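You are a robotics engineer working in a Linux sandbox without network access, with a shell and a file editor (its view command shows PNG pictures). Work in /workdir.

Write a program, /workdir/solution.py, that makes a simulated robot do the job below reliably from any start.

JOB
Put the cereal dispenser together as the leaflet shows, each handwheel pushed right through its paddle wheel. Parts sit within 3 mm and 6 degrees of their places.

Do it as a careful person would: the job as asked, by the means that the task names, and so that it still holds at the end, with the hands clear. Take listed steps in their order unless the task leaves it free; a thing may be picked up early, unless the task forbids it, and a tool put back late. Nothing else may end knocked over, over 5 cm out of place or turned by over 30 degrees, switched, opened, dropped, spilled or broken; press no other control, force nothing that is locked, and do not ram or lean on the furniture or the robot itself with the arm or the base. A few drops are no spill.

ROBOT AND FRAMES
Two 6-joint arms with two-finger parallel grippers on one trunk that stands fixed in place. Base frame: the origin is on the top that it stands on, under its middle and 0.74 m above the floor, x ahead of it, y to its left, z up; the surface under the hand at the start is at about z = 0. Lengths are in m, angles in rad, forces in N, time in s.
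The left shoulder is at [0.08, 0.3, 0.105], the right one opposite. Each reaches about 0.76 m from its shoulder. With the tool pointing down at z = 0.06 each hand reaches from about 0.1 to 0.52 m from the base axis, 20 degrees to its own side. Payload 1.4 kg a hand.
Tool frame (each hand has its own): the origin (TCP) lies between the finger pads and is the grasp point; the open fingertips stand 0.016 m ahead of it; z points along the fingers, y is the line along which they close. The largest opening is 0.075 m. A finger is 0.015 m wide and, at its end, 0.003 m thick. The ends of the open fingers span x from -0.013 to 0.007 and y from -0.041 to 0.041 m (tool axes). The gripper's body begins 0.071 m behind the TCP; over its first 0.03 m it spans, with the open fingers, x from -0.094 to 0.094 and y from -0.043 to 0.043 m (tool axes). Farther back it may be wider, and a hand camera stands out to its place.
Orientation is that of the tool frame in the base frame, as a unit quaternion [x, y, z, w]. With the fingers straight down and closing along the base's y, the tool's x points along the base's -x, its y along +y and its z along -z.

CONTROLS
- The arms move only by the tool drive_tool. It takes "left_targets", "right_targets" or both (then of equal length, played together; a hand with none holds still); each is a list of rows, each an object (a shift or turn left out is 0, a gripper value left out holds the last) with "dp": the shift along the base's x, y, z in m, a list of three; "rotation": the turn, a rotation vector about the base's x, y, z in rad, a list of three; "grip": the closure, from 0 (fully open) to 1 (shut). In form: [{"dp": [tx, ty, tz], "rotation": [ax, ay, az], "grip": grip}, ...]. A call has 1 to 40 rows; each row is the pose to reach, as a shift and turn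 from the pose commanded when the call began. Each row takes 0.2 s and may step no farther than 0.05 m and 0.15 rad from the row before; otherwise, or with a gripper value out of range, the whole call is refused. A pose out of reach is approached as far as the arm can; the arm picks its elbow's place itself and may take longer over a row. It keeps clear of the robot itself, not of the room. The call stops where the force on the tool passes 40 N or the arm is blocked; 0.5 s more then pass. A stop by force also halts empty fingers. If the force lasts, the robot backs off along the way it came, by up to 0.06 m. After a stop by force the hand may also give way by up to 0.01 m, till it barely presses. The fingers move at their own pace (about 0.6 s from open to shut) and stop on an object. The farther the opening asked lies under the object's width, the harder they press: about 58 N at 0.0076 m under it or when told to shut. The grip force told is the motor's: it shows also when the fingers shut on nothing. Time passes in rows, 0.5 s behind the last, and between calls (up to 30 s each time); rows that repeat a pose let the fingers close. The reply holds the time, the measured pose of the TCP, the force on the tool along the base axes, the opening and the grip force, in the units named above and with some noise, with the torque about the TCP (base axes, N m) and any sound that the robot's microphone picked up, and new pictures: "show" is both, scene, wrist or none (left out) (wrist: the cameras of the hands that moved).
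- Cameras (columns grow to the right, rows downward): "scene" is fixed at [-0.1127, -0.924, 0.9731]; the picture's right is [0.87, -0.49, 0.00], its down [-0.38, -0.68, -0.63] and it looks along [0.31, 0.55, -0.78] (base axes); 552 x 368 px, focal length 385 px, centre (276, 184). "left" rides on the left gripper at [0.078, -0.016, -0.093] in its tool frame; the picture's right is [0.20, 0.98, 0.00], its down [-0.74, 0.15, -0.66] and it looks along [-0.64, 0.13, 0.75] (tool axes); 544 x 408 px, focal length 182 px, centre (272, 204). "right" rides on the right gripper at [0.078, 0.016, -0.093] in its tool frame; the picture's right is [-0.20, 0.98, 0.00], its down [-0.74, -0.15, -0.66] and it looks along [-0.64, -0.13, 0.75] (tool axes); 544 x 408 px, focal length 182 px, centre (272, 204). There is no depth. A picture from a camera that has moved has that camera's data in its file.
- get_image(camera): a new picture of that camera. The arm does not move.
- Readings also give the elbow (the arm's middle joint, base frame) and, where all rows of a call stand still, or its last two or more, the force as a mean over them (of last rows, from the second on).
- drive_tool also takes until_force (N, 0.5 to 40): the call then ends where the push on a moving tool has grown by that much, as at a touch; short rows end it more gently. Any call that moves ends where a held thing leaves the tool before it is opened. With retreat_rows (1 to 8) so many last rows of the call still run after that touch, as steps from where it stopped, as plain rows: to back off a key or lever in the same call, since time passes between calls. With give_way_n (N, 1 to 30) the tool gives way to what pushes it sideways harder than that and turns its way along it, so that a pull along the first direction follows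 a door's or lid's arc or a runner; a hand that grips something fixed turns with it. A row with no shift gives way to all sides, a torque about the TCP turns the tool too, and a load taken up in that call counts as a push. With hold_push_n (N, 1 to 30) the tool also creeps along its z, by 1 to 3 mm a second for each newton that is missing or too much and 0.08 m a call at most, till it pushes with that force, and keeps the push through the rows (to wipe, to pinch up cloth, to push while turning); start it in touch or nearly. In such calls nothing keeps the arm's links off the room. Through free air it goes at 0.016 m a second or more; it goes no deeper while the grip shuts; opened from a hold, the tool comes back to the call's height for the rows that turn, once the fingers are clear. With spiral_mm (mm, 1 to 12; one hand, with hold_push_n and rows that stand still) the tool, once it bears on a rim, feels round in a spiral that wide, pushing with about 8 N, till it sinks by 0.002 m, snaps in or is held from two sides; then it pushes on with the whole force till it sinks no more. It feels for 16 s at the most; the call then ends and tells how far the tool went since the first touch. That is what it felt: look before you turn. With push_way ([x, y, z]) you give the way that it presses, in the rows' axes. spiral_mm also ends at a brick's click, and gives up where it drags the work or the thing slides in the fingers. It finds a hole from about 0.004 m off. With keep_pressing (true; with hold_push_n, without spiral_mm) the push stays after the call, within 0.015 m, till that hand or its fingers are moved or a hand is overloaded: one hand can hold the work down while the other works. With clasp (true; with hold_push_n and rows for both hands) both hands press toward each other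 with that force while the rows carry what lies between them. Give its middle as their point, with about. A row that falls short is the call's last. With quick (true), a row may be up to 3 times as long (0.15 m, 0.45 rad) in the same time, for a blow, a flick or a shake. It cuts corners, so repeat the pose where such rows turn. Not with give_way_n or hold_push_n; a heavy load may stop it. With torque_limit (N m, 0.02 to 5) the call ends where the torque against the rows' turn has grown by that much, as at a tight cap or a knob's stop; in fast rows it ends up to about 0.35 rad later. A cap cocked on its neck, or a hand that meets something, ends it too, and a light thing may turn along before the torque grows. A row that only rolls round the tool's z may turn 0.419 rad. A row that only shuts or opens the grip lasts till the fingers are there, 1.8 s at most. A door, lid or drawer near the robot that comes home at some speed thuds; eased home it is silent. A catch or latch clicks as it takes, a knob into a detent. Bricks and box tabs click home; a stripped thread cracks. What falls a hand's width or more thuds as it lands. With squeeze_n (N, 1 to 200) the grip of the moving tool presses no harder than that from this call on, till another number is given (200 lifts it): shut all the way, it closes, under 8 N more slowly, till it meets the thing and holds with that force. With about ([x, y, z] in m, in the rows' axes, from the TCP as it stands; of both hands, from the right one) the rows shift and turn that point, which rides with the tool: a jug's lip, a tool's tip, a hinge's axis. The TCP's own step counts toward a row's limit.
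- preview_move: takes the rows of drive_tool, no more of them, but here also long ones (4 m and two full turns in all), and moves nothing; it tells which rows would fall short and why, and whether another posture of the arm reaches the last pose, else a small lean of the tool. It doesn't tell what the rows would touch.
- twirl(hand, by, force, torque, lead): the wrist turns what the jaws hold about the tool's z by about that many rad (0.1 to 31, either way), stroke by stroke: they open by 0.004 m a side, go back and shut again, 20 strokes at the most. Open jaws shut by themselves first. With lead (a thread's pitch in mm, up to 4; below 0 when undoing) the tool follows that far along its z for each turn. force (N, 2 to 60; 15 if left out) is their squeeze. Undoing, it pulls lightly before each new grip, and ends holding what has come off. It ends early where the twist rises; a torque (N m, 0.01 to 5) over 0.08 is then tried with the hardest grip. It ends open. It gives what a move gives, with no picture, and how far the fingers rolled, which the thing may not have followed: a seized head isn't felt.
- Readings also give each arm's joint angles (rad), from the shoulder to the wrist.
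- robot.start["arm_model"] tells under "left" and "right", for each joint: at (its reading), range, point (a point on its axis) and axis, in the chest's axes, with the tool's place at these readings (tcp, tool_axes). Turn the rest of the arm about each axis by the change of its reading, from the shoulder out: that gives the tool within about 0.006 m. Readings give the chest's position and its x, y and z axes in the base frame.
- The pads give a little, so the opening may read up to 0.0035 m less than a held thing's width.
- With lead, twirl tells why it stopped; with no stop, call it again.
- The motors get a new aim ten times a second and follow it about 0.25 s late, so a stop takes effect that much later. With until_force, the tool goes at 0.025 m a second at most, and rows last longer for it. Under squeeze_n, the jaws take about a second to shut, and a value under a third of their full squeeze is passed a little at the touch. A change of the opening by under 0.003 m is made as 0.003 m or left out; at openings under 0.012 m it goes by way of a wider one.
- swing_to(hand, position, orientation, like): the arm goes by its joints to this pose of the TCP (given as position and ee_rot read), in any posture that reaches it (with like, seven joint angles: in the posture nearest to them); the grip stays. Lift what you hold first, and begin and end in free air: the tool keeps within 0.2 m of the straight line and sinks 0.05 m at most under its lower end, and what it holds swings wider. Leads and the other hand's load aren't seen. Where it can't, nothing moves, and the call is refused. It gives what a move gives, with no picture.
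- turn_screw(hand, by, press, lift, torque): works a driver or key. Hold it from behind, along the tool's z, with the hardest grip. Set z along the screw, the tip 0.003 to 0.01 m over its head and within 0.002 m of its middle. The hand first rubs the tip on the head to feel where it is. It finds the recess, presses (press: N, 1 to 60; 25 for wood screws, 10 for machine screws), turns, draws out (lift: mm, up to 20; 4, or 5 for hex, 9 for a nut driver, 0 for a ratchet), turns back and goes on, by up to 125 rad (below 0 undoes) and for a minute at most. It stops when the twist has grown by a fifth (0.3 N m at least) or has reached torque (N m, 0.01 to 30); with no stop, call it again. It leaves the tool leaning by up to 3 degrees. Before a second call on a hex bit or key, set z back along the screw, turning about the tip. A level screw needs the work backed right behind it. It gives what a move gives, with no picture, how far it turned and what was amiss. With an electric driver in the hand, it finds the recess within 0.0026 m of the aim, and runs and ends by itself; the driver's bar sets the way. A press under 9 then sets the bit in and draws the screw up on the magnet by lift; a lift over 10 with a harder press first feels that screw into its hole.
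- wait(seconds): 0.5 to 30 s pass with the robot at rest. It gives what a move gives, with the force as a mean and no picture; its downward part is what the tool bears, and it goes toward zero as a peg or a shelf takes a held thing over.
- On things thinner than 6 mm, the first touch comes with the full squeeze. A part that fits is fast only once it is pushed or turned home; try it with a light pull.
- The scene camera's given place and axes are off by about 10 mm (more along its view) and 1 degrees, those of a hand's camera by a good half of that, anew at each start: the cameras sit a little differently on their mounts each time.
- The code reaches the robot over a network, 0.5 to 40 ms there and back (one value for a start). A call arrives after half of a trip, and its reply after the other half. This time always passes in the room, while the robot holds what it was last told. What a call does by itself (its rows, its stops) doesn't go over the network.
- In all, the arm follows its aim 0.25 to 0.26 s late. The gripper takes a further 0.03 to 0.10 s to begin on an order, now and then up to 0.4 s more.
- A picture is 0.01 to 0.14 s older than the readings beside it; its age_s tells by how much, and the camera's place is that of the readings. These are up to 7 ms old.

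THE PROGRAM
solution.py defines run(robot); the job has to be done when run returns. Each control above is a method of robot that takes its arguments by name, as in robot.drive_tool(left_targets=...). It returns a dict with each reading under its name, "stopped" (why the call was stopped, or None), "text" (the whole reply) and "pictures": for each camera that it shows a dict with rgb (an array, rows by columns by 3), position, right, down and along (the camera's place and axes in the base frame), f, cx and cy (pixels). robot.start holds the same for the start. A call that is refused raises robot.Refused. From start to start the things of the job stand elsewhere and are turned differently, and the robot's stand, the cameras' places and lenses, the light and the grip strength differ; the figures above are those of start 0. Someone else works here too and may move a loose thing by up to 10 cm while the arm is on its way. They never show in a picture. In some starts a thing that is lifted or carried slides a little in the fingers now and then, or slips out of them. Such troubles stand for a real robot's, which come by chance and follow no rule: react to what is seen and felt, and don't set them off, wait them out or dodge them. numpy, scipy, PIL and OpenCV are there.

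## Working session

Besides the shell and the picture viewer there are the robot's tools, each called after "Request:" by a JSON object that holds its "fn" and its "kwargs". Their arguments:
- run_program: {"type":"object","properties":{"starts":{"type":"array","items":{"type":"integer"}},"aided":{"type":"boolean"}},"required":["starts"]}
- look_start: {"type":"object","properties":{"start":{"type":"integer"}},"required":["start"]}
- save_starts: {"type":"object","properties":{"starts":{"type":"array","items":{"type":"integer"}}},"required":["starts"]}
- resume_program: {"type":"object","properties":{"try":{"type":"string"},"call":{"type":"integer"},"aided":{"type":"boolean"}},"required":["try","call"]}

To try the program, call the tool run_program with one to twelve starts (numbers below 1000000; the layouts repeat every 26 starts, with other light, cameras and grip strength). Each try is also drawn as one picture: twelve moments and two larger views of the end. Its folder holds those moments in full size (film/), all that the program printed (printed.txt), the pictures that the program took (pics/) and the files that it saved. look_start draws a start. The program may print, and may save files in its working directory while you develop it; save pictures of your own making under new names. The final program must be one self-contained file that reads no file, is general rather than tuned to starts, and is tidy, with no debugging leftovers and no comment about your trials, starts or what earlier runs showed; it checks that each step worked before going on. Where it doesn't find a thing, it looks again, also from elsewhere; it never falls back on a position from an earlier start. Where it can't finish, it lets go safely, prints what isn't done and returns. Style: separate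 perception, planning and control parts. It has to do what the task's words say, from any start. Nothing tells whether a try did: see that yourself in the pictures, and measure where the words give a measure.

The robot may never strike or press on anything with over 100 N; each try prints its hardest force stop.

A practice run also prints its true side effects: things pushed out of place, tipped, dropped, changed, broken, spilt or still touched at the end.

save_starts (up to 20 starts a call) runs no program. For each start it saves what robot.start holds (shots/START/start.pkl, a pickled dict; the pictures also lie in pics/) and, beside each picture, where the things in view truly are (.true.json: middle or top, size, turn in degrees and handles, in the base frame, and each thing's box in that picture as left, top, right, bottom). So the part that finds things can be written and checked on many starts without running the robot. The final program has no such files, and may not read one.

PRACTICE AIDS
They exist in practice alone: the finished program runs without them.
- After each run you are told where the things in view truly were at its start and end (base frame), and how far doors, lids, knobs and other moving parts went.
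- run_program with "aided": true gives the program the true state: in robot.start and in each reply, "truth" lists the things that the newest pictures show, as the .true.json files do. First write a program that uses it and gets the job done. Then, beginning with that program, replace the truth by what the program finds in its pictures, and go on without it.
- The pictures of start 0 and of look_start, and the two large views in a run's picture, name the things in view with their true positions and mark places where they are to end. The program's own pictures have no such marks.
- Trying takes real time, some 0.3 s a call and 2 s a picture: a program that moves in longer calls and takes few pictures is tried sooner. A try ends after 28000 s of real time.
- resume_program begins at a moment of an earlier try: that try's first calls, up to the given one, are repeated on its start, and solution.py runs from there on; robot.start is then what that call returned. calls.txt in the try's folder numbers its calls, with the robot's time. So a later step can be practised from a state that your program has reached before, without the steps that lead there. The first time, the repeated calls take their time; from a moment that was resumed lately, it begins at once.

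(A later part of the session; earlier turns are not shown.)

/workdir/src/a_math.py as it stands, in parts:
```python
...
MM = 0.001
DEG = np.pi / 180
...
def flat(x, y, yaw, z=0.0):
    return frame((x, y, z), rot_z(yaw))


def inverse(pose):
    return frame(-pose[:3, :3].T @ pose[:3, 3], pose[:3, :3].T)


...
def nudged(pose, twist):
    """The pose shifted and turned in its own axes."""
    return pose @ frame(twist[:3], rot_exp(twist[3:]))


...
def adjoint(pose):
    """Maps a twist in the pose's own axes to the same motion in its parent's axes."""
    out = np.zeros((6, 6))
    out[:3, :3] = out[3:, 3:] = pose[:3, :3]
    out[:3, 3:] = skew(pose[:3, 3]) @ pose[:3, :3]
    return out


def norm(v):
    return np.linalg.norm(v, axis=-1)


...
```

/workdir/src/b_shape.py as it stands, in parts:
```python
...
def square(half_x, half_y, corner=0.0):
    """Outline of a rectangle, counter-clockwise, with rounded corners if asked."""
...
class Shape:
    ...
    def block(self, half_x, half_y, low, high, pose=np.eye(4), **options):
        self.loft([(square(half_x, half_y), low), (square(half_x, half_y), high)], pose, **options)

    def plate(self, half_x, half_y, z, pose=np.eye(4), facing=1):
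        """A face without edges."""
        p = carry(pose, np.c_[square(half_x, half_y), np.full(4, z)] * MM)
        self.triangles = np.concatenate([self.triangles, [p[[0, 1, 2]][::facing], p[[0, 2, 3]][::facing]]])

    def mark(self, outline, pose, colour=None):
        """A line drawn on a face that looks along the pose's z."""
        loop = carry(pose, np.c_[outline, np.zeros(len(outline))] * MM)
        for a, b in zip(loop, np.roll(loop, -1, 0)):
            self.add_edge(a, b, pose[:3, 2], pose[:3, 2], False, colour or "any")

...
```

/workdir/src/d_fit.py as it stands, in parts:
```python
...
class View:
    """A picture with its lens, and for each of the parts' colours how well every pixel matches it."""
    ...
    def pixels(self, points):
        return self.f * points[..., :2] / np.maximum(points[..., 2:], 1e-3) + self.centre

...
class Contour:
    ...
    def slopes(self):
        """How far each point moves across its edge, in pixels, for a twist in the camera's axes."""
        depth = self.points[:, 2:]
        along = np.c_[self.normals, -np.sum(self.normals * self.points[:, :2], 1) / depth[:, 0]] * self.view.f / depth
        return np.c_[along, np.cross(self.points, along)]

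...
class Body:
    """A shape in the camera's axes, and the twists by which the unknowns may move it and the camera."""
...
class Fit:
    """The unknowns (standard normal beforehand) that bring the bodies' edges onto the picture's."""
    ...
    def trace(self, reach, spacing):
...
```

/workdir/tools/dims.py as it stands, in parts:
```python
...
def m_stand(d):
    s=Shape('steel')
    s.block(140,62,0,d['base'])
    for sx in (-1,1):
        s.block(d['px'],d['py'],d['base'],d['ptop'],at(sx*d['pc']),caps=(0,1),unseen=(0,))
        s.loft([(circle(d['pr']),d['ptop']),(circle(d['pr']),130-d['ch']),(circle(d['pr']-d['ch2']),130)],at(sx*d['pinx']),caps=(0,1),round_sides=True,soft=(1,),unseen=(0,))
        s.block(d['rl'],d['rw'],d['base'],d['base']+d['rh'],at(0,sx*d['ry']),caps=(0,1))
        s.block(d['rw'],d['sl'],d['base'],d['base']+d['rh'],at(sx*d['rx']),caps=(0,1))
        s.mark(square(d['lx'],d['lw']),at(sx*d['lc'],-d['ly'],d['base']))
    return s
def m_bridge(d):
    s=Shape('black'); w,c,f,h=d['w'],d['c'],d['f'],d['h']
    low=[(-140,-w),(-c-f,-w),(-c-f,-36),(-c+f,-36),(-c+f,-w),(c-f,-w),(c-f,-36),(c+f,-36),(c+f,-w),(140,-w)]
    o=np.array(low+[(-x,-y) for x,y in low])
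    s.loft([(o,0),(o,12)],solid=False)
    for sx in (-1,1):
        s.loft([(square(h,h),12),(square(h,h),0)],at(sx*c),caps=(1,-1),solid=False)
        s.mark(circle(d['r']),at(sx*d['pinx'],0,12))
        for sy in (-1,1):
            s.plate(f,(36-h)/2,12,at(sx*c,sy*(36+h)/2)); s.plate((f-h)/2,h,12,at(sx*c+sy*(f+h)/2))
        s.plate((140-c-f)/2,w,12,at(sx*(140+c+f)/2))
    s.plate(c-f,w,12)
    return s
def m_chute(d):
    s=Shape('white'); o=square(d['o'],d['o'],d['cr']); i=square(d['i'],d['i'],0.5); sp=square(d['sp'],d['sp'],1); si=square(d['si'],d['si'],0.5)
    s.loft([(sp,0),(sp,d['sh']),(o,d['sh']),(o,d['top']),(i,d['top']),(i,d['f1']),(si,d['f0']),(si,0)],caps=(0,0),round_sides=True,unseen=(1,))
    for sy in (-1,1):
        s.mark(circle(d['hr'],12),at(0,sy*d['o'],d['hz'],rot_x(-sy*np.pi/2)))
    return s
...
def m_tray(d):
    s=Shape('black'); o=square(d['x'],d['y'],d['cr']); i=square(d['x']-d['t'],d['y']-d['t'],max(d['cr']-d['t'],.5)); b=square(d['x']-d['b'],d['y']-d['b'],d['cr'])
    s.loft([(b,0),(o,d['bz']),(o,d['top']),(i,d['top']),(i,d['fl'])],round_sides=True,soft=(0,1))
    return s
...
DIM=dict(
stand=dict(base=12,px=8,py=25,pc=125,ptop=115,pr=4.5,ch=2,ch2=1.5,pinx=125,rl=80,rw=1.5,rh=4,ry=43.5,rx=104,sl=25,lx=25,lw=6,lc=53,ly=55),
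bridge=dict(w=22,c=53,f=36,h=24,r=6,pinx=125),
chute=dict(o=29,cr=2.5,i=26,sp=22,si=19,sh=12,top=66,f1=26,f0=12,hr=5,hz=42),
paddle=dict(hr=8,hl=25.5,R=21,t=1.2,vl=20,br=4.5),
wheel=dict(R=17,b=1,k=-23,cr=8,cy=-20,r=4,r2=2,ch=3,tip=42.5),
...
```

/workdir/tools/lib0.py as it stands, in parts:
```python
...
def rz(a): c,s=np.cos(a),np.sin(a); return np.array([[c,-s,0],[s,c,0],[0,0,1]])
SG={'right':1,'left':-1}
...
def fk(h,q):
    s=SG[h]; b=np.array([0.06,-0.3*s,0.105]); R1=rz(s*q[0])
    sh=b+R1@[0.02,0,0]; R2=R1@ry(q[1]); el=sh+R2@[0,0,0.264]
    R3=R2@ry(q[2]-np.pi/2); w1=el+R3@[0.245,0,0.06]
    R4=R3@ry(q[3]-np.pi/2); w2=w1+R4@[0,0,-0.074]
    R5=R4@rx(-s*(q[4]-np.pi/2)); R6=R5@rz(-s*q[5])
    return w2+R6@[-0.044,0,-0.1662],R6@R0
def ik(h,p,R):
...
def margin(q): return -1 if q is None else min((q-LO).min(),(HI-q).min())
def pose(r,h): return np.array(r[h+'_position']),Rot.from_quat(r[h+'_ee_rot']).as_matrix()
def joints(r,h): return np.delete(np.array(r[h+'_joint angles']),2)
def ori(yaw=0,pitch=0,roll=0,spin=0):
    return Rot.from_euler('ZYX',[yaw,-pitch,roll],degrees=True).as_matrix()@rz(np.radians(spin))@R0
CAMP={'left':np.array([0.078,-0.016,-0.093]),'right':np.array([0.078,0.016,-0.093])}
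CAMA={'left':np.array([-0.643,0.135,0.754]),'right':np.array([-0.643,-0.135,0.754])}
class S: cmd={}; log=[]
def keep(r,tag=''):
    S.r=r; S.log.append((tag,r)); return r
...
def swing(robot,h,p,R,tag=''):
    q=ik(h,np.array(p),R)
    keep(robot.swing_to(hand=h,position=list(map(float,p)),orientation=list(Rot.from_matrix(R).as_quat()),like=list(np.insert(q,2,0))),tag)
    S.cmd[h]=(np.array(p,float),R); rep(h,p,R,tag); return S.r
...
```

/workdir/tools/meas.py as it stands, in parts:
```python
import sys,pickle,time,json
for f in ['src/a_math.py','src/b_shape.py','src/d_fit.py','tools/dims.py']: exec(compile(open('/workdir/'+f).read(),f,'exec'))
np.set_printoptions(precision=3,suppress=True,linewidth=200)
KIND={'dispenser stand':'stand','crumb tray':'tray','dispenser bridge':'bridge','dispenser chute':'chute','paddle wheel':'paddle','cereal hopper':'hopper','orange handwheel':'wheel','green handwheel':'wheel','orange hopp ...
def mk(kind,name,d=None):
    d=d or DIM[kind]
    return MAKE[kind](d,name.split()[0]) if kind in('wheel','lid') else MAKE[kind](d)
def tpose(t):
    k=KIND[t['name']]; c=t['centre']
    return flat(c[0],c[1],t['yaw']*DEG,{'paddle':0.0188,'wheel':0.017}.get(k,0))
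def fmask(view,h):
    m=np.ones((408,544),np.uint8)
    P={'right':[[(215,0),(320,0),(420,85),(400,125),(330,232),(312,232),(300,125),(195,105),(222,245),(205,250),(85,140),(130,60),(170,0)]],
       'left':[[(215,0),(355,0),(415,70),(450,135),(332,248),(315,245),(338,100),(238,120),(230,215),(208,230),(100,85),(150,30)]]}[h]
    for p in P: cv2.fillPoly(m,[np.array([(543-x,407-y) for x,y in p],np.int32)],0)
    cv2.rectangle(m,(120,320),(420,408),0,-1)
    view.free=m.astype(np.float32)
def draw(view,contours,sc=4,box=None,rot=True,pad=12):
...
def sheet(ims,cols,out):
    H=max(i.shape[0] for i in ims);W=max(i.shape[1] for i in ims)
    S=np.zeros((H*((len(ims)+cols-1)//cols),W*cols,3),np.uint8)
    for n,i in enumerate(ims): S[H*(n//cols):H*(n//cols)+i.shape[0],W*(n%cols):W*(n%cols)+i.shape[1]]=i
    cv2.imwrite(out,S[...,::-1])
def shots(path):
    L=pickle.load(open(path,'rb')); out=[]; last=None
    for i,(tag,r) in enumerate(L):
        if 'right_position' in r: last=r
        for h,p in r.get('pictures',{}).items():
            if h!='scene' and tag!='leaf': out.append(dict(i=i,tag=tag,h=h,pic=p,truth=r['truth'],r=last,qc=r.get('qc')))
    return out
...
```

```bash
cd /workdir; cat >> tools/lib0.py <<'E'
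GP=np.array([(x,s*y,z) for s in(-1,1) for x,y,z in [(-13,41,16),(7,41,16),(-3,42,0),(-25,45,-15),(5,45,-15),(-45,52,-35),(5,52,-35),(-70,58,-55),(5,60,-55),(-35,58,-55),(-94,60,-72),(5,62,-72),(-45,60,-72),(-94,43,-100),(0,43,-100),(-94,0,-72),(-45,0,-72),(0,0,-72),(60,40,-71),(94,40,-71),(94,40,-110),(60,0,-71),(94,0,-71),(-45,30,-160),(-80,0,-160),(-10,0,-160)]])*1e-3
def clearance(h,q,T):
    p,R=fk(h,q); P=GP@R.T+p; d=P[:,2].min()
    for t in T:
        c=np.array(t['centre']); s=np.array(t['size'])/2
        if t['tilt']>45: s=s[[0,2,1]]
        L=np.abs((P-c)@rz(np.radians(t['yaw'])))-s
        d=min(d,np.linalg.norm(np.maximum(L,0),axis=1).min())
    return min(d,np.hypot(P[:,0],P[:,1]).min()-0.06,np.linalg.norm(P-np.c_[np.full(len(P),0.06),np.full(len(P),-0.3*SG[h]),np.minimum(P[:,2],0.2)],axis=1).min()-0.07)
def pathclear(h,a,b,T): return min(clearance(h,a+(b-a)*s,T) for s in np.linspace(0,1,20))
def moveq(robot,h,qs,tag='',show='none',hold=3,grip=None):
    p0,Rr=S.cmd[h]; q=ik(h,p0,Rr); rows=[]
    for q1 in qs:
        n=int(np.abs((q1-q)/[.06,.06,.08,.1,.1,.12]).max())+1
        while True:
            P=[fk(h,q+(q1-q)*i/n) for i in range(n+1)]
            if all(np.linalg.norm(a[0]-b[0])<0.045 and Rot.from_matrix(a[1]@b[1].T).magnitude()<0.14 for a,b in zip(P,P[1:])): break
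            n+=1
        rows+=P[1:]; q=q1
    rows+=[rows[-1]]*hold
    while rows:
        part,rows=rows[:40],rows[40:]; p0,Rr=S.cmd[h]
        rr=[{'dp':list(p-p0),'rotation':list(Rot.from_matrix(R@Rr.T).as_rotvec())} for p,R in part]
        if grip is not None:
            for r in rr: r['grip']=grip
        r=robot.drive_tool(**{h+'_targets':rr},show='none' if rows else show); S.cmd[h]=part[-1]
        r['qc']=q.copy(); keep(r,tag)
    e=np.degrees(joints(r,h)-q)
    if np.abs(e).max()>3 or r['stopped']: print('BAD',tag,e,r['stopped'],r['text'][-300:]); swing(robot,h,*pose(r,h))
E
cat > solution.py <<'E'
import sys; sys.path.insert(0,'/workdir/tools')
from lib0 import *
rng=np.random.default_rng(1)
def high(h,q):
    a=SG[h]*q[0]; return ik(h,np.array([0.06+0.28*np.cos(a),-0.3*SG[h]+0.28*np.sin(a),0.25]),ori(np.degrees(a),32))*[1,1,1,1,1,0]+[0,0,0,0,0,q[5]]
def view(robot,h,pt,T,dist,tag,n,lowview=False):
    got=[]
    for _ in range(4000):
        a=np.degrees(np.arctan2(pt[1]+0.3*SG[h],pt[0]-0.06))
        R=ori(a,rng.uniform(-10,50),rng.uniform(-40,40),rng.uniform(-115,115))
        d=CAMA[h]+np.array([0.76,0,0.65])*rng.uniform(0.1,0.55)+np.array([0,1,0])*rng.uniform(-.3,.3); d/=np.linalg.norm(d)
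        p=pt-R@(CAMP[h]+d*rng.uniform(*dist)); q=ik(h,p,R)
        if margin(q)<0.06 or clearance(h,q,T)<0.022 or pathclear(h,q,high(h,q),T)<0.018: continue
        got.append((q,R@d))
        if len(got)>150: break
    if not got: print('none',tag); return
    pick=[max(got,key=lambda g:g[1][2])]
    while len(pick)<n: pick.append(max(got,key=lambda g:min(np.linalg.norm(g[1]-k[1]) for k in pick)))
    for q,_ in pick:
        q0=ik(h,*S.cmd[h])
        moveq(robot,h,[q] if pathclear(h,q0,q,T)>0.018 else [high(h,q0),high(h,q),q],tag,'wrist')
def run(robot):
    keep(robot.start); T=robot.start['truth']
    for h in SG:
        s=-SG[h]
        swing(robot,h,[0.36,0.3*s,0.24],ori(0,35))
        moveq(robot,h,[ik(h,np.array([0.4,0.42*s,0.33]),ori(s*25,65))])
        for g in (0,0.25,0.5,0.75,1):
            moveq(robot,h,[ik(h,*S.cmd[h])],'finger','wrist',4,g)
        moveq(robot,h,[high(h,np.zeros(6))],grip=0)
    for h,names in (('right',['stand','chute','paddle','green handwheel','green hopper lid','cereal hopper','tray']),('left',['bridge','orange handwheel'])):
        for nm in names:
            keep(robot.get_image(camera='scene')) if nm in('chute','bridge') else 0
            T=[t for t in S.r['truth']]+[t for t in T if not any(u['name']==t['name'] and np.linalg.norm(np.subtract(u['centre'],t['centre']))<0.12 for u in S.r['truth'])]
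            t=min([t for t in T if nm in t['name']],key=lambda t:t['centre'][1]); c=np.array(t['centre']); ax=rz(np.radians(t['yaw']))[:,0]
            if nm=='stand':
                for s in(-1,1): view(robot,h,c+s*ax*0.125+[0,0,0.04],T,(0.13,0.2),nm,3)
                view(robot,h,c-[0,0,0.03],T,(0.2,0.3),nm,3)
            elif nm=='bridge':
                for s in(-1,1): view(robot,h,c+s*ax*0.09,T,(0.1,0.15),nm,3)
            else: view(robot,h,c,T,(0.15,0.2) if nm in('cereal hopper','tray') else (0.08,0.14),nm,5)
        q0=ik(h,*S.cmd[h]); moveq(robot,h,[high(h,q0),high(h,np.zeros(6))])
    moveq(robot,'left',[ik('left',np.array([0.29,0.07,0.33]),ori(-65,62))])
    for sp in (-110,-70,-25,15,60,110):
        moveq(robot,'right',[ik('right',np.array([0.30,-0.11,0.19]),ori(38,18,0,sp))])
        keep(robot.get_image(camera='left'),'other')
    pickle.dump(S.log,open('log.pkl','wb'))
E
python3 - <<'E'
import sys; sys.path.insert(0,'/workdir/tools')
from lib0 import *
print(ik('left',np.array([0.29,0.07,0.33]),ori(-65,62)),ik('left',np.array([0.4,0.42,0.33]),ori(25,65)),[margin(ik('right',np.array([0.30,-0.11,0.19]),ori(38,18,0,sp))) for sp in (-110,-70,-25,15,60,110)])
E
```

```text
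[ 0.5798 -0.3343  1.5958  0.8683  1.0871 -0.2831] [-0.2835 -0.3143  1.6491  0.6768  1.7092  0.065 ] [np.float64(0.2936833338938336), np.float64(0.2967961391026026), np.float64(0.2703709595552286), np.float64(0.266967851635175), np.float64(0.28957168905759745), np.float64(0.3088107419648989)]
```

Request:
{"fn": "run_program", "kwargs": {"starts": [9,12], "aided": true}}

```text
start 9: the program ran to its end; ended at 414 s after 94 calls; force stops 0; side effects: none; picture: runs/007_start9/film.png
truly, at the start (base frame, m): dispenser stand middle [0.276, -0.305, 0.065], turned -83.0 degrees; crumb tray middle [0.268, -0.764, 0.01], turned -4.0 degrees; dispenser bridge middle [0.261, 0.179, 0.006], turned -10.0 degrees; dispenser chute middle [0.126, -0.081, 0.033], turned -122.0 degrees; paddle wheel middle [0.243, -0.068, 0.019], turned -78.0 degrees; orange handwheel middle [0.217, 0.062, 0.017], turned -90.0 degrees; cereal hopper middle [0.338, -0.093, 0.065], turned -89.0 degrees; orange hopper lid middle [0.342, 0.032, 0.016], turned -90.0 degrees; dispenser chute middle [0.123, -0.519, 0.033], turned -70.0 degrees; paddle wheel middle [0.129, -0.612, 0.019], turned -95.0 degrees; green handwheel middle [0.217, -0.662, 0.017], turned -90.0 degrees; cereal hopper middle [0.325, -0.515, 0.065], turned -90.0 degrees; green hopper lid middle [0.326, -0.645, 0.016], turned -88.0 degrees; dispenser leaflet middle [0.601, 0.101, 0.133], turned -91.0 degrees; card deck middle [0.585, 0.62, 0.01], turned -83.0 degrees
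truly, at the end (base frame, m): dispenser stand middle [0.276, -0.305, 0.065], turned -83.0 degrees; crumb tray middle [0.268, -0.764, 0.01], turned -4.0 degrees; dispenser bridge middle [0.261, 0.179, 0.006], turned -10.0 degrees; dispenser chute middle [0.126, -0.081, 0.033], turned -122.0 degrees; paddle wheel middle [0.243, -0.068, 0.019], turned -78.0 degrees; orange handwheel middle [0.217, 0.062, 0.017], turned -90.0 degrees; cereal hopper middle [0.338, -0.093, 0.065], turned -89.0 degrees; orange hopper lid middle [0.342, 0.032, 0.016], turned -90.0 degrees; dispenser chute middle [0.123, -0.519, 0.033], turned -70.0 degrees; paddle wheel middle [0.129, -0.612, 0.019], turned -95.0 degrees; green handwheel middle [0.217, -0.662, 0.017], turned -90.0 degrees; cereal hopper middle [0.325, -0.515, 0.065], turned -90.0 degrees; green hopper lid middle [0.326, -0.645, 0.016], turned -88.0 degrees; dispenser leaflet middle [0.601, 0.101, 0.133], turned -91.0 degrees
 right [ 0.36 -0.3   0.24] err [-8.5  5.6  4.8] [1.4 0.4 0.2] None [0.5, 1.2, 3.1]
 left [0.36 0.3  0.24] err [-7.5 -5.3  6.7] [-1.2  0.4 -0.4] None [-0.1, -1.0, 3.0]

start 12: the program ran to its end; ended at 394 s after 87 calls; force stops 0; side effects: none; picture: runs/007_start12/film.png
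truly, at the start (base frame, m): dispenser stand middle [0.275, -0.195, 0.065], turned -81.0 degrees; crumb tray middle [0.16, -0.705, 0.01], turned -32.0 degrees; dispenser bridge middle [0.297, 0.307, 0.006], turned 11.0 degrees; dispenser chute middle [0.2, 0.01, 0.033], turned -92.0 degrees; paddle wheel middle [0.102, 0.061, 0.019], turned -82.0 degrees; orange handwheel middle [0.217, 0.162, 0.017], turned -90.0 degrees; cereal hopper middle [0.325, 0.015, 0.065], turned -90.0 degrees; orange hopper lid middle [0.348, 0.152, 0.016], turned -108.0 degrees; dispenser chute middle [0.138, -0.383, 0.033], turned -76.0 degrees; paddle wheel middle [0.161, -0.467, 0.019], turned -95.0 degrees; green handwheel middle [0.217, -0.562, 0.017], turned -90.0 degrees; cereal hopper middle [0.325, -0.418, 0.065], turned -95.0 degrees; green hopper lid middle [0.361, -0.536, 0.016], turned -94.0 degrees; dispenser leaflet middle [0.599, 0.146, 0.133], turned -87.0 degrees
truly, at the end (base frame, m): dispenser stand middle [0.275, -0.195, 0.065], turned -81.0 degrees; crumb tray middle [0.16, -0.705, 0.01], turned -32.0 degrees; dispenser bridge middle [0.297, 0.307, 0.006], turned 11.0 degrees; dispenser chute middle [0.2, 0.01, 0.033], turned -92.0 degrees; paddle wheel middle [0.102, 0.061, 0.019], turned -82.0 degrees; orange handwheel middle [0.217, 0.162, 0.017], turned -90.0 degrees; cereal hopper middle [0.325, 0.015, 0.065], turned -90.0 degrees; orange hopper lid middle [0.348, 0.152, 0.016], turned -108.0 degrees; dispenser chute middle [0.138, -0.383, 0.033], turned -76.0 degrees; paddle wheel middle [0.161, -0.467, 0.019], turned -95.0 degrees; green handwheel middle [0.217, -0.562, 0.017], turned -90.0 degrees; cereal hopper middle [0.333, -0.422, 0.051],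 turned -130.0 degrees; green hopper lid middle [0.362, -0.539, 0.016], turned -94.0 degrees; dispenser leaflet middle [0.599, 0.146, 0.133], turned -87.0 degrees
 right [ 0.36 -0.3   0.24] err [-8.7  5.   6. ] [1.2 0.4 0.3] None [-0.5, 0.2, 3.1]
 left [0.36 0.3  0.24] err [-7.6 -5.2  7.5] [-1.2  0.3 -0.5] None [-0.4, -0.9, 3.9]
none chute
none green hopper lid
```

```bash
ls /workdir/runs
```

```text
002_start1
004_start0
005_start0
006_start5
007_start12
007_start9
```

```bash
cd /workdir; cat > tools/ba.py <<'E'
exec(open('/workdir/tools/meas.py').read())
import os
if os.path.exists('tools/dim.json'):
    for k,v in json.load(open('tools/dim.json')).items(): DIM[k].update({a:b for a,b in v.items() if a in DIM[k]})
for a in sys.argv[2:]:
    k,v=a.split('='); k,n=k.split('.'); DIM[k][n]=float(v)
FIX={'lid':('lip',),'wheel':()}
runs=['runs/005_start0','runs/007_start9','runs/007_start12']
S=[]
for r in runs:
    for s in shots(r+'/log.pkl'):
        if s['tag'] in('finger','other'): continue
        s['run']=r; s['truth']=[t for t in s['truth'] if t['name'] in KIND and t['tilt'] in(0,90) and not(KIND[t['name']]=='hopper' and t['tilt'])]
        v=View(s['pic']); fmask(v,s['h']); s['v']=v; S.append(s)
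st=pickle.load(open('view/ba.pkl','rb')) if os.path.exists('view/ba.pkl') else {'cam':{},'obj':{}}
CAM,OBJ=st['cam'],st['obj']
key=lambda s,t:(s['run'],t['name'],tuple(t['centre']),t['yaw'])
def opose(s,t):
    o=OBJ.setdefault(key(s,t),np.zeros(3)); return tpose(t)@flat(o[0]*MM,o[1]*MM,o[2]*DEG)
dn=[(k,n) for k in DIM for n in DIM[k]]
def bodies(s,C,Lc): return [Body(SH[t['name']],inverse(C)@opose(s,t),None,Lc,fitted=norm((inverse(C)@tpose(t))[:3,3])<0.4) for t in s['truth']]
for it,width in enumerate(eval(sys.argv[1])):
    SH={n:mk(k,n) for n,k in KIND.items()}
    DE={}
    for k,n in dn:
        d=dict(DIM[k]); d[n]+=0.01; DE[k,n]=(mk(k,'green',d).edges-mk(k,'green').edges)[:,:2]/0.01
    for s in S:
        for t in s['truth']: opose(s,t)
    ok=list(OBJ); N=len(dn)+3*len(ok); H=np.zeros((N,N)); g=np.zeros(N); tot=0
    for s in S:
        id=(s['run'],s['i']); fresh=id not in CAM or width>=2
        C=s['v'].told_pose if fresh else CAM[id]
        Lc=np.diag([.006,.006,.006,2.2*DEG,2.2*DEG,2.2*DEG]); f=Fit(s['v'],bodies(s,C,Lc),6,wide=fresh); C=CAM[id]=nudged(C,Lc@f.unknowns)
        f.trace(int(2.5*width+2),3.0); s['f']=f; tot+=f.score
        Hc=np.eye(6)*1e-2; B=np.zeros((6,N)); gc=np.zeros(6)
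        for t,c in zip(s['truth'],f.contours):
            if c is None or not len(c.points): continue
            w=c.merits*np.exp(-.5*(c.offsets/width)**2); b=w.argmax(1); r=c.offsets[np.arange(len(b)),b]; w=w.max(1)*c.length
            sl=c.slopes(); Jc=-sl@Lc; k=KIND[t['name']]
            o=len(dn)+3*ok.index(key(s,t)); idx=[i for i,(a,n) in enumerate(dn) if a==k]
            cols=[np.sum(sl[:,:3]*((DE[dn[i]][c.edge,0]*(1-c.share[:,None])+DE[dn[i]][c.edge,1]*c.share[:,None])@c.pose[:3,:3].T),1) for i in idx]
            J=np.c_[np.array(cols).T,(sl@adjoint(c.pose))[:,[0,1,5]]*[MM,MM,DEG]]; idx+=[o,o+1,o+2]
            H[np.ix_(idx,idx)]+=J.T*w@J; g[idx]+=J.T*w@r; B[:,idx]+=Jc.T*w@J; Hc+=Jc.T*w@Jc; gc+=Jc.T*w@r
        H-=B.T@np.linalg.solve(Hc,B); g-=B.T@np.linalg.solve(Hc,gc)
    pr=np.r_[np.ones(len(dn))*1.0,np.ones(3*len(ok))*60]; x0=np.r_[np.zeros(len(dn)),np.concatenate([OBJ[k] for k in ok])]
    x=np.linalg.solve(H+np.diag(pr),g-pr*x0)*1.3
    for i,(k,n) in enumerate(dn): DIM[k][n]=round(DIM[k][n]+x[i],2)
    for i,k in enumerate(ok): OBJ[k]+=x[len(dn)+3*i:][:3]
    print(it,width,round(tot),flush=True)
sd=np.sqrt(np.diag(np.linalg.inv(H+np.diag(pr))))
for k in DIM: print(k,' '.join('%s=%.1f%s'%(n,DIM[k][n],'?' if sd[dn.index((k,n))]>.3 else '') for n in DIM[k]))
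json.dump(DIM,open('tools/dim.json','w')); pickle.dump(st,open('view/ba.pkl','wb'))
for k in DIM:
    L=[(c.pixels.std(0).prod()**.5*len(c.points)/c.expected,n,c) for n,s in enumerate(S) for t,c in zip(s['truth'],s['f'].contours) if c is not None and len(c.points)>30 and KIND[t['name']]==k and len(c.points)>0.5*c.expected]
    L.sort(key=lambda a:-a[0]); sheet([draw(c.view,[c],520) for _,n,c in L[:18:3]],3,f'view/ba_{k}.png')
E
time python3 tools/ba.py "[4,4,3,3,2,2,1.5,1.2,1,1]" stand.pc=120 stand.pinx=122 stand.px=7 stand.py=26 stand.rl=85 bridge.w=20 bridge.c=55 bridge.f=35 chute.hz=46
python3 - <<'E'
import pickle
L=pickle.load(open('/workdir/runs/007_start12/log.pkl','rb')); prev=None
for i,(tag,r) in enumerate(L):
    for t in r.get('truth',[]):
        if 'cereal hopper'==t['name'] and t['centre'][1]<-.3 and t['centre']!=prev: prev=t['centre']; print(i,tag,prev,t['tilt'],r.get('right_position'),r.get('right_joint angles'),L[i-1][1].get('right_position'),L[i-1][1].get('right_joint angles'))
E
```

```text
0 4 35698
1 4 42054
2 3 43433
3 3 45981
4 2 48289
5 2 49481
6 1.5 49083
7 1.2 49304
8 1 49558
9 1 49663
stand base=14.3 px=6.8 py=27.7 pc=125.1 ptop=111.4 pr=4.2 ch=3.1? ch2=0.8 pinx=127.1 rl=88.4 rw=1.4 rh=1.0 ry=43.8 rx=105.1 sl=26.9 lx=27.7 lw=6.4 lc=60.4 ly=56.5
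bridge w=21.9 c=60.1 f=36.0 h=22.2 r=5.5 pinx=128.2
chute o=29.1 cr=3.7 i=25.9 sp=20.5 si=22.4 sh=15.7 top=66.0 f1=24.0 f0=3.2? hr=1.8 hz=48.0
paddle hr=7.3 hl=25.4 R=20.8 t=1.1 vl=19.3 br=4.3
wheel R=17.2 b=2.5 k=-21.1 cr=6.6 cy=-20.6 r=4.1 r2=2.4 ch=2.9 tip=42.6
lid lip=42.1 z0=9.2 z1=9.3 o=48.5 r=9.9 top=31.0
tray x=98.7 y=38.5 cr=4.5 t=0.1 b=2.2 bz=1.7 top=19.3 fl=1.5
hopper sp=23.7 z0=10.9 z1=39.4 o=46.2 i=46.2 top=130.0
0  [0.325, -0.418, 0.065] 0 [0.3998, -0.2928, 0.122] [0.009, 0.436, 0.0, 1.304, 1.4, 1.552, 0.017] None None
41 green handwheel [0.334, -0.421, 0.052] 78 [0.1738, -0.5841, 0.0489] [-1.005, 0.04, 0.0, 2.117, 0.77, 2.143, 1.159] [0.2484, -0.5424, 0.0641] [-1.012, 0.108, 0.0, 1.944, 1.082, 1.138, -1.817]
42 green handwheel [0.333, -0.422, 0.051] 80 [0.1736, -0.5853, 0.0493] [-1.004, 0.04, 0.0, 2.117, 0.764, 2.149, 1.159] [0.1738, -0.5841, 0.0489] [-1.005, 0.04, 0.0, 2.117, 0.77, 2.143, 1.159]
real	2m56.375s
user	5m20.473s
sys	0m2.994s
```

```bash
cd /workdir; python3 -c "
import cv2,numpy as np
def cat(ks,o):
    I=[cv2.imread(f'view/ba_{k}.png') for k in ks]; W=max(i.shape[1] for i in I)
    cv2.imwrite(o,np.vstack([np.pad(i,((0,0),(0,W-i.shape[1]),(0,0))) for i in I]))
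cat(['stand','bridge'],'view/a.png'); cat(['chute','tray'],'view/b.png')"
```

```text
(no output)
```

View /workdir/view/a.png

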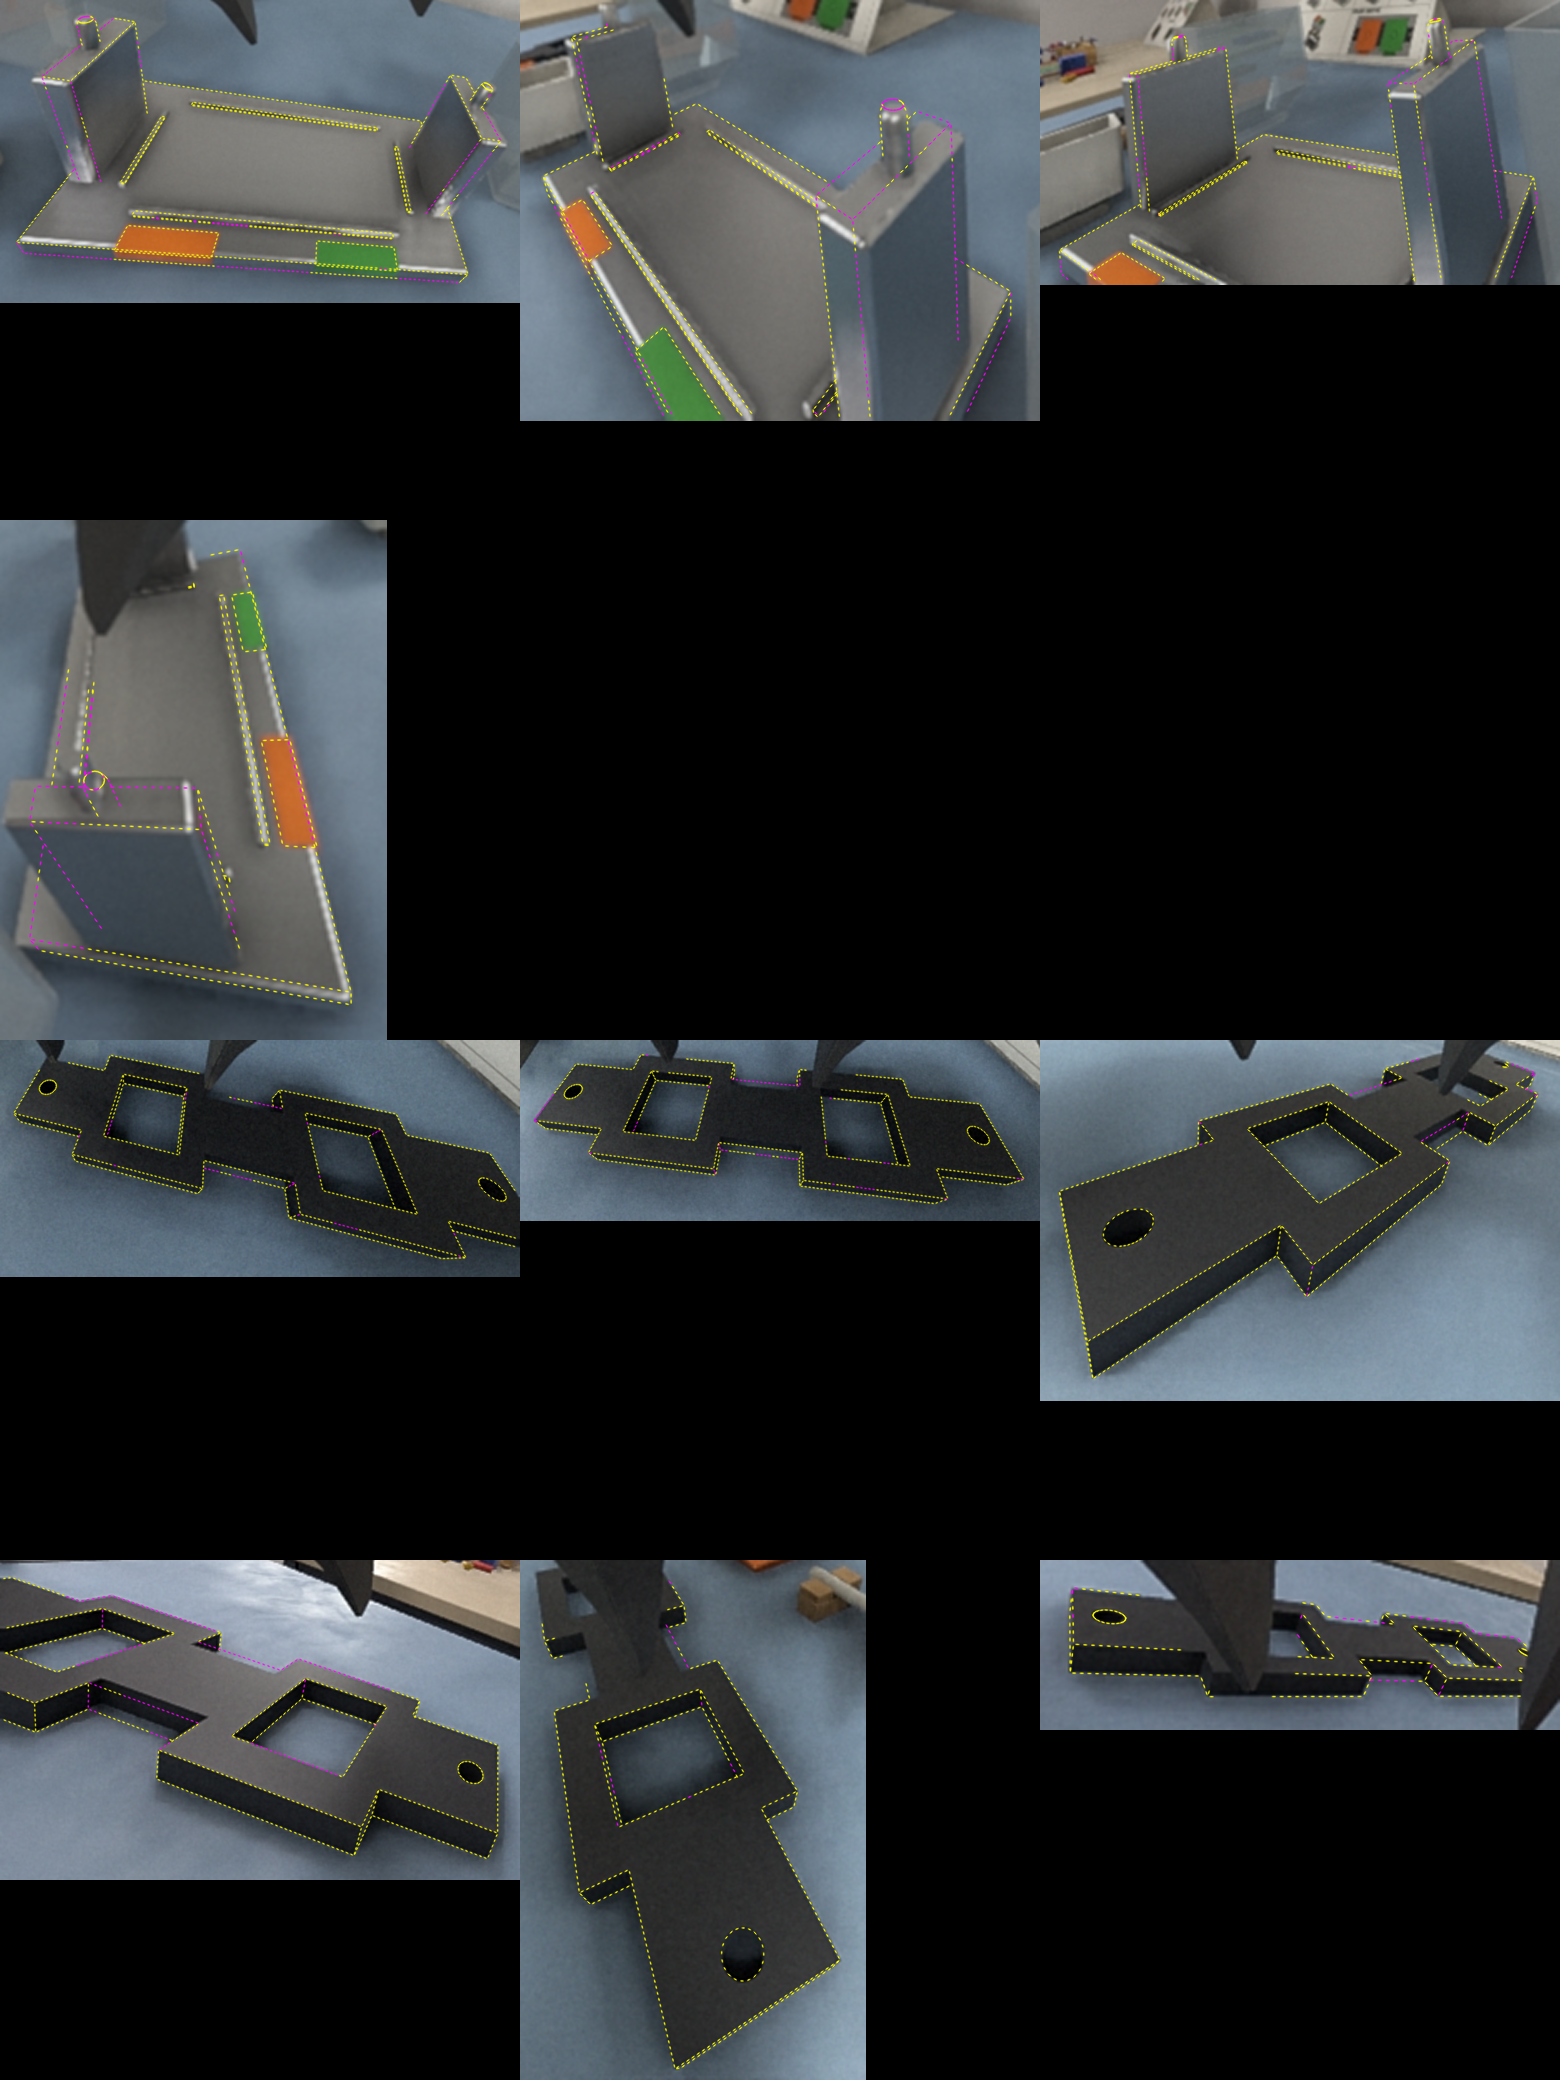

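View /workdir/view/b.png

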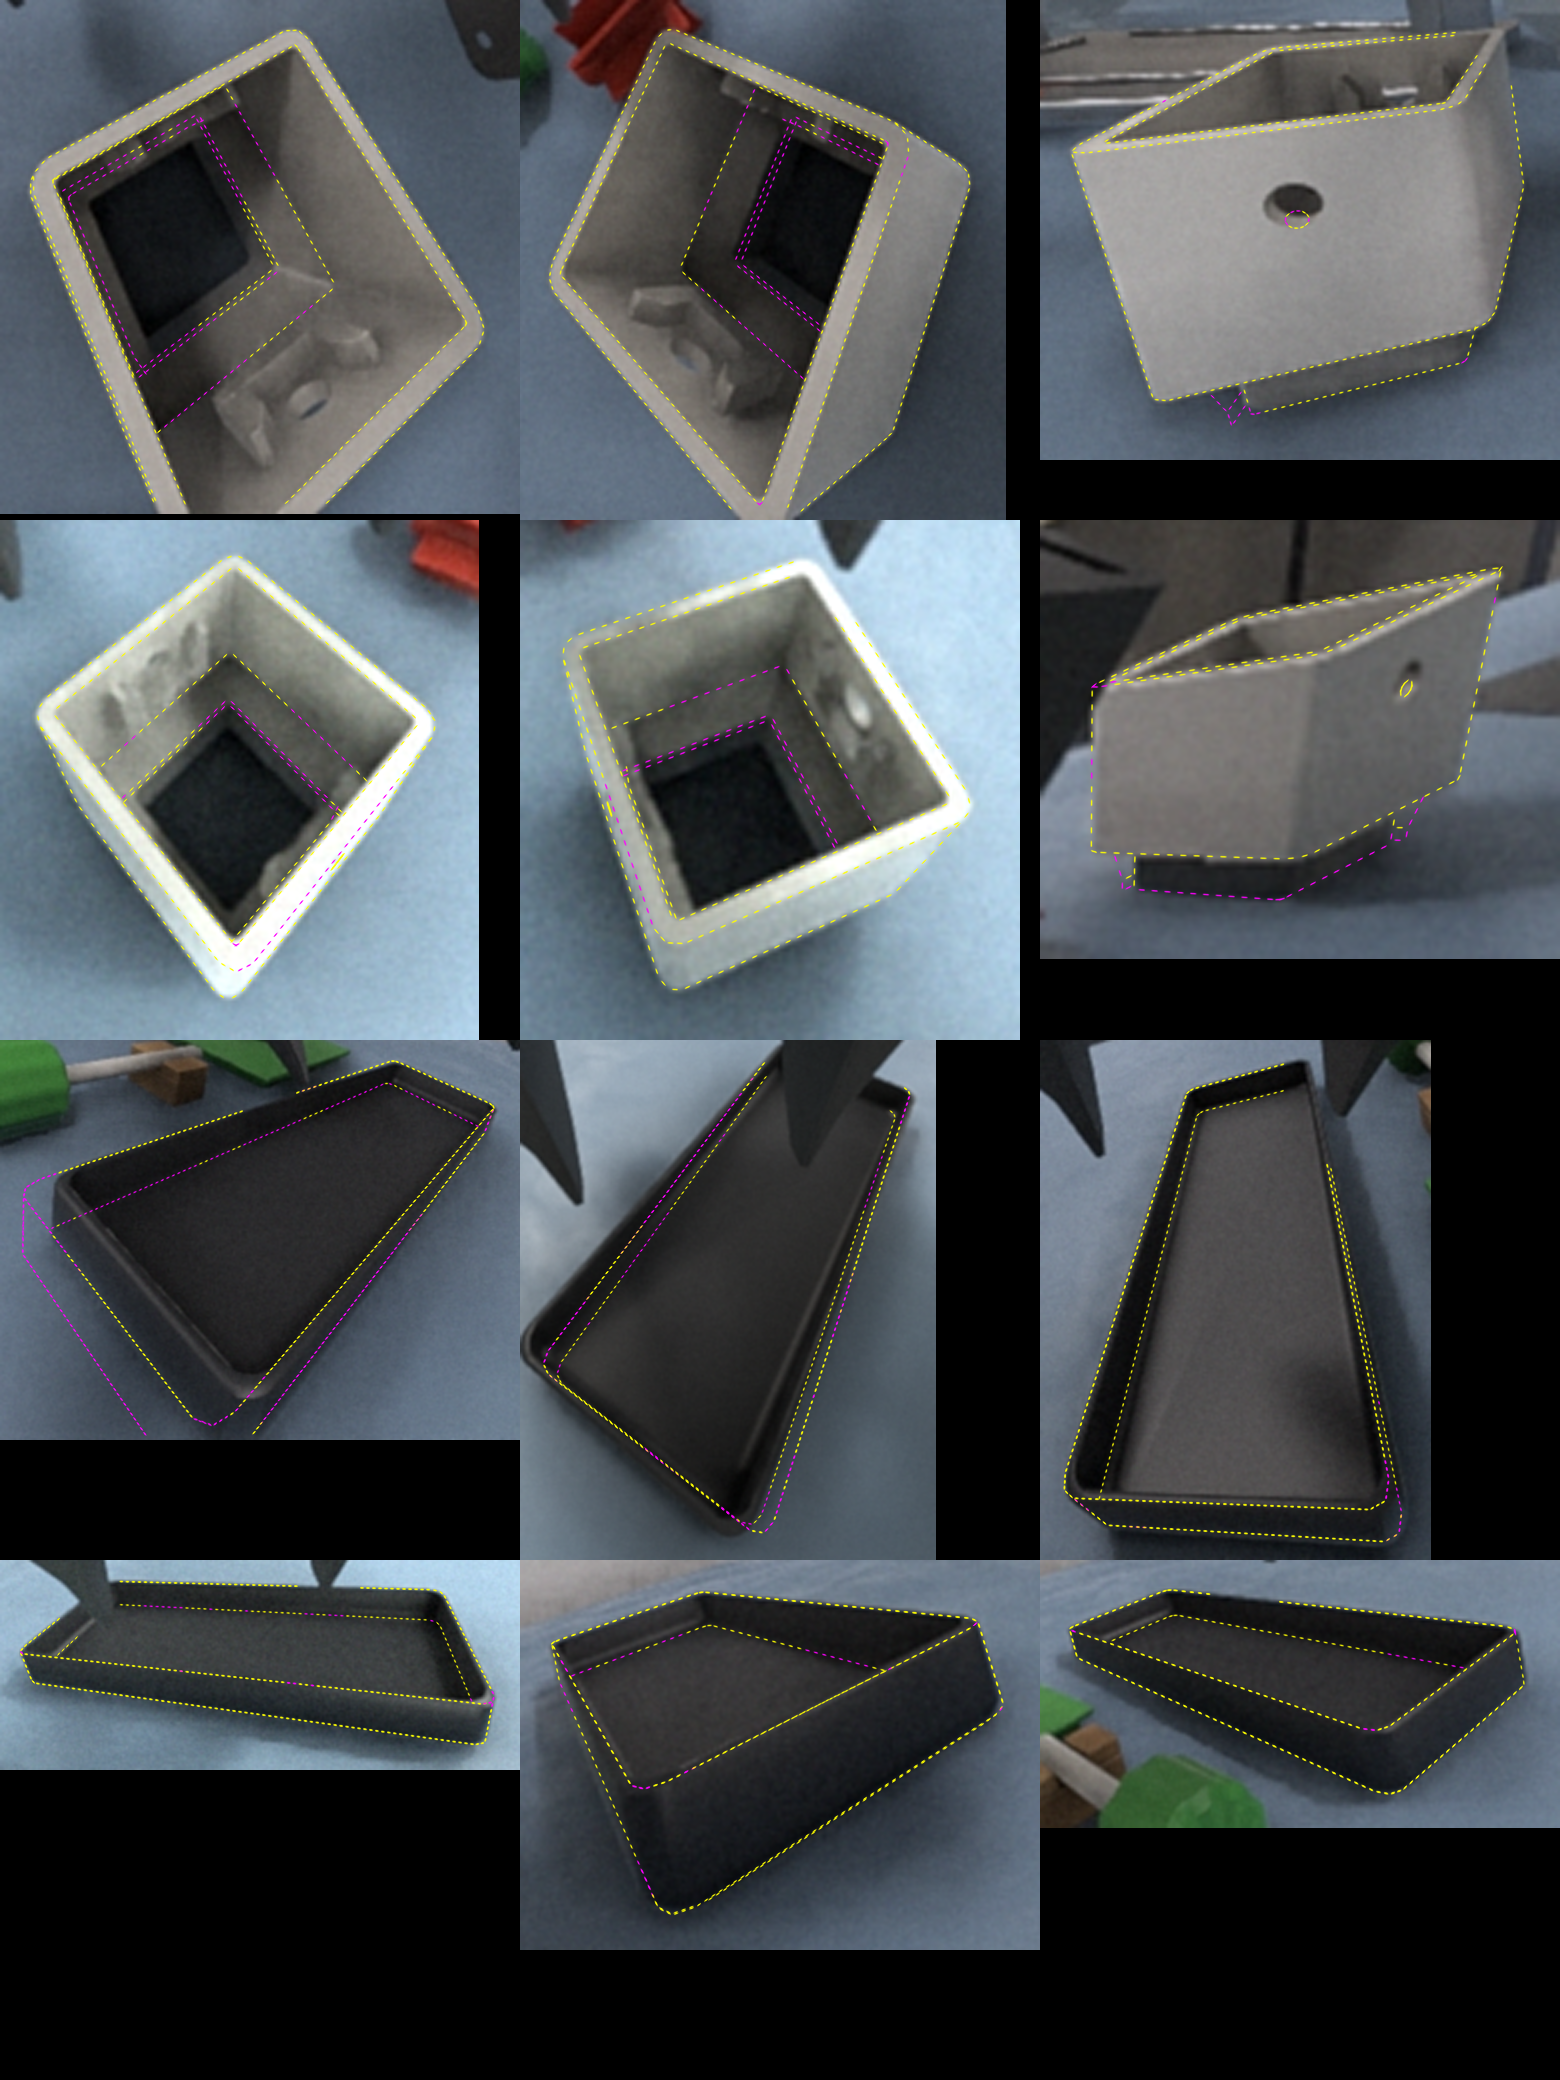

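```bash
cd /workdir; python3 - <<'E'
s=open('tools/dims.py').read()
s=s.replace("(-c+f,-w),(c-f,-w)","(-c+f,-d['m']),(c-f,-d['m'])").replace("s.plate(c-f,w,12)","s.plate(c-f,d['m'],12)").replace("bridge=dict(w=22,","bridge=dict(m=18,w=22,")
s=s.replace("s.mark(square(d['lx'],d['lw']),at(sx*d['lc'],-d['ly'],d['base']))","s.mark(square(d['lx'],d['lw']),at(sx*d['lc'],-d['ly'],d['base']+d['lz']))").replace("stand=dict(base=12,","stand=dict(lz=0.3,bx=140,by=62,base=12,").replace("s.block(140,62,0,d['base'])","s.block(d['bx'],d['by'],0,d['base'])")
s=s.replace("caps=(0,0),round_sides=True,unseen=(1,))","caps=(0,0),round_sides=True,unseen=(1,5,6))")
s=s.replace("(i,d['fl'])],round_sides=True,soft=(0,1))","(i,d['fl'])],round_sides=True,soft=(0,1,2,3),unseen=(4,))")
open('tools/dims.py','w').write(s)
s=open('tools/ba.py').read()
s=s.replace("FIX={'lid':('lip',),'wheel':()}","FIX={'lid':('lip','z0'),'tray':('t','fl'),'hopper':('i',),'chute':('f0','f1'),'stand':('pinx','pc','rw','rh','ch','ch2')}")
s=s.replace("for n in DIM[k]]\n","for n in DIM[k] if n not in FIX.get(k,())]\n",1).replace("'?' if sd[dn.index((k,n))]>.3 else ''","'!' if (k,n) not in dn else '?' if sd[dn.index((k,n))]>.3 else ''")
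s=s.replace("Lc=np.diag([.006,.006,.006,2.2*DEG,2.2*DEG,2.2*DEG]); f=","Lc=np.diag([.006,.006,.006,3*DEG,3*DEG,3*DEG]); f=")
s=s.replace("f=Fit(s['v'],bodies(s,C,Lc),6,wide=fresh); C=","f=Fit(s['v'],bodies(s,C,Lc),6,wide=fresh); f=max([f,Fit(s['v'],bodies(s,C,Lc),6,f.unknowns)],key=lambda f:f.score) if fresh else f; C=")
s=s.replace("draw(c.view,[c],520) for _,n,c in L[:18:3]],3","draw(c.view,[c],400) for _,n,c in L[:16:4]],4")
open('tools/ba.py','w').write(s)
E
export OMP_NUM_THREADS=1 OPENBLAS_NUM_THREADS=1; time python3 tools/ba.py "[2,2,1.5,1.2,1,1,1]" stand.pc=128 stand.pinx=128 stand.px=7.8 stand.py=28 stand.base=14 stand.ptop=110 stand.rh=3 stand.rw=1.3 stand.ch=2 stand.ch2=1.3 stand.pr=4.5 chute.hz=50 chute.hr=4.7 chute.si=18 chute.f0=16 chute.f1=26 tray.t=2.5 tray.x=100 tray.y=40 tray.top=20 tray.fl=2.5 lid.z0=7 lid.z1=10 lid.top=32 hopper.o=47.3 hopper.i=45.3
python3 -c "
import cv2,numpy as np
I=[cv2.imread(f'view/ba_{k}.png') for k in ['stand','paddle','wheel','lid','hopper']]; W=max(i.shape[1] for i in I)
cv2.imwrite('view/a.png',np.vstack([np.pad(i,((0,0),(0,W-i.shape[1]),(0,0))) for i in I]))"
```

```text
0 2 44634
1 2 46232
2 1.5 45829
3 1.2 46074
4 1 46168
5 1 46288
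6 1 46339
stand lz=0.6 bx=139.3 by=61.3 base=15.0 px=8.2 py=28.4 pc=128.0! ptop=109.1 pr=4.8 ch=2.0! ch2=1.3! pinx=128.0! rl=88.1 rw=1.3! rh=3.0! ry=43.7 rx=104.8 sl=27.9 lx=27.9 lw=6.3 lc=60.0 ly=56.4
bridge m=18.0 w=22.0 c=60.1 f=36.0 h=22.2 r=5.5 pinx=128.2
chute o=29.1 cr=3.7 i=25.8 sp=20.3 si=17.5 sh=15.8 top=66.1 f1=26.0! f0=16.0! hr=4.5 hz=51.0
paddle hr=7.3 hl=25.3 R=20.8 t=1.1 vl=19.2 br=4.4
wheel R=17.3 b=2.5 k=-21.2 cr=7.0? cy=-21.3? r=4.1 r2=2.5 ch=3.1 tip=42.5
lid lip=42.1! z0=7.0! z1=9.3 o=48.3 r=9.9 top=30.8
tray x=99.7 y=40.2 cr=7.7 t=2.5! b=3.0 bz=3.3 top=18.3 fl=2.5!
hopper sp=24.4 z0=11.6 z1=39.3 o=46.4 i=45.3! top=130.1
real	2m2.288s
user	1m55.322s
sys	0m2.369s
```

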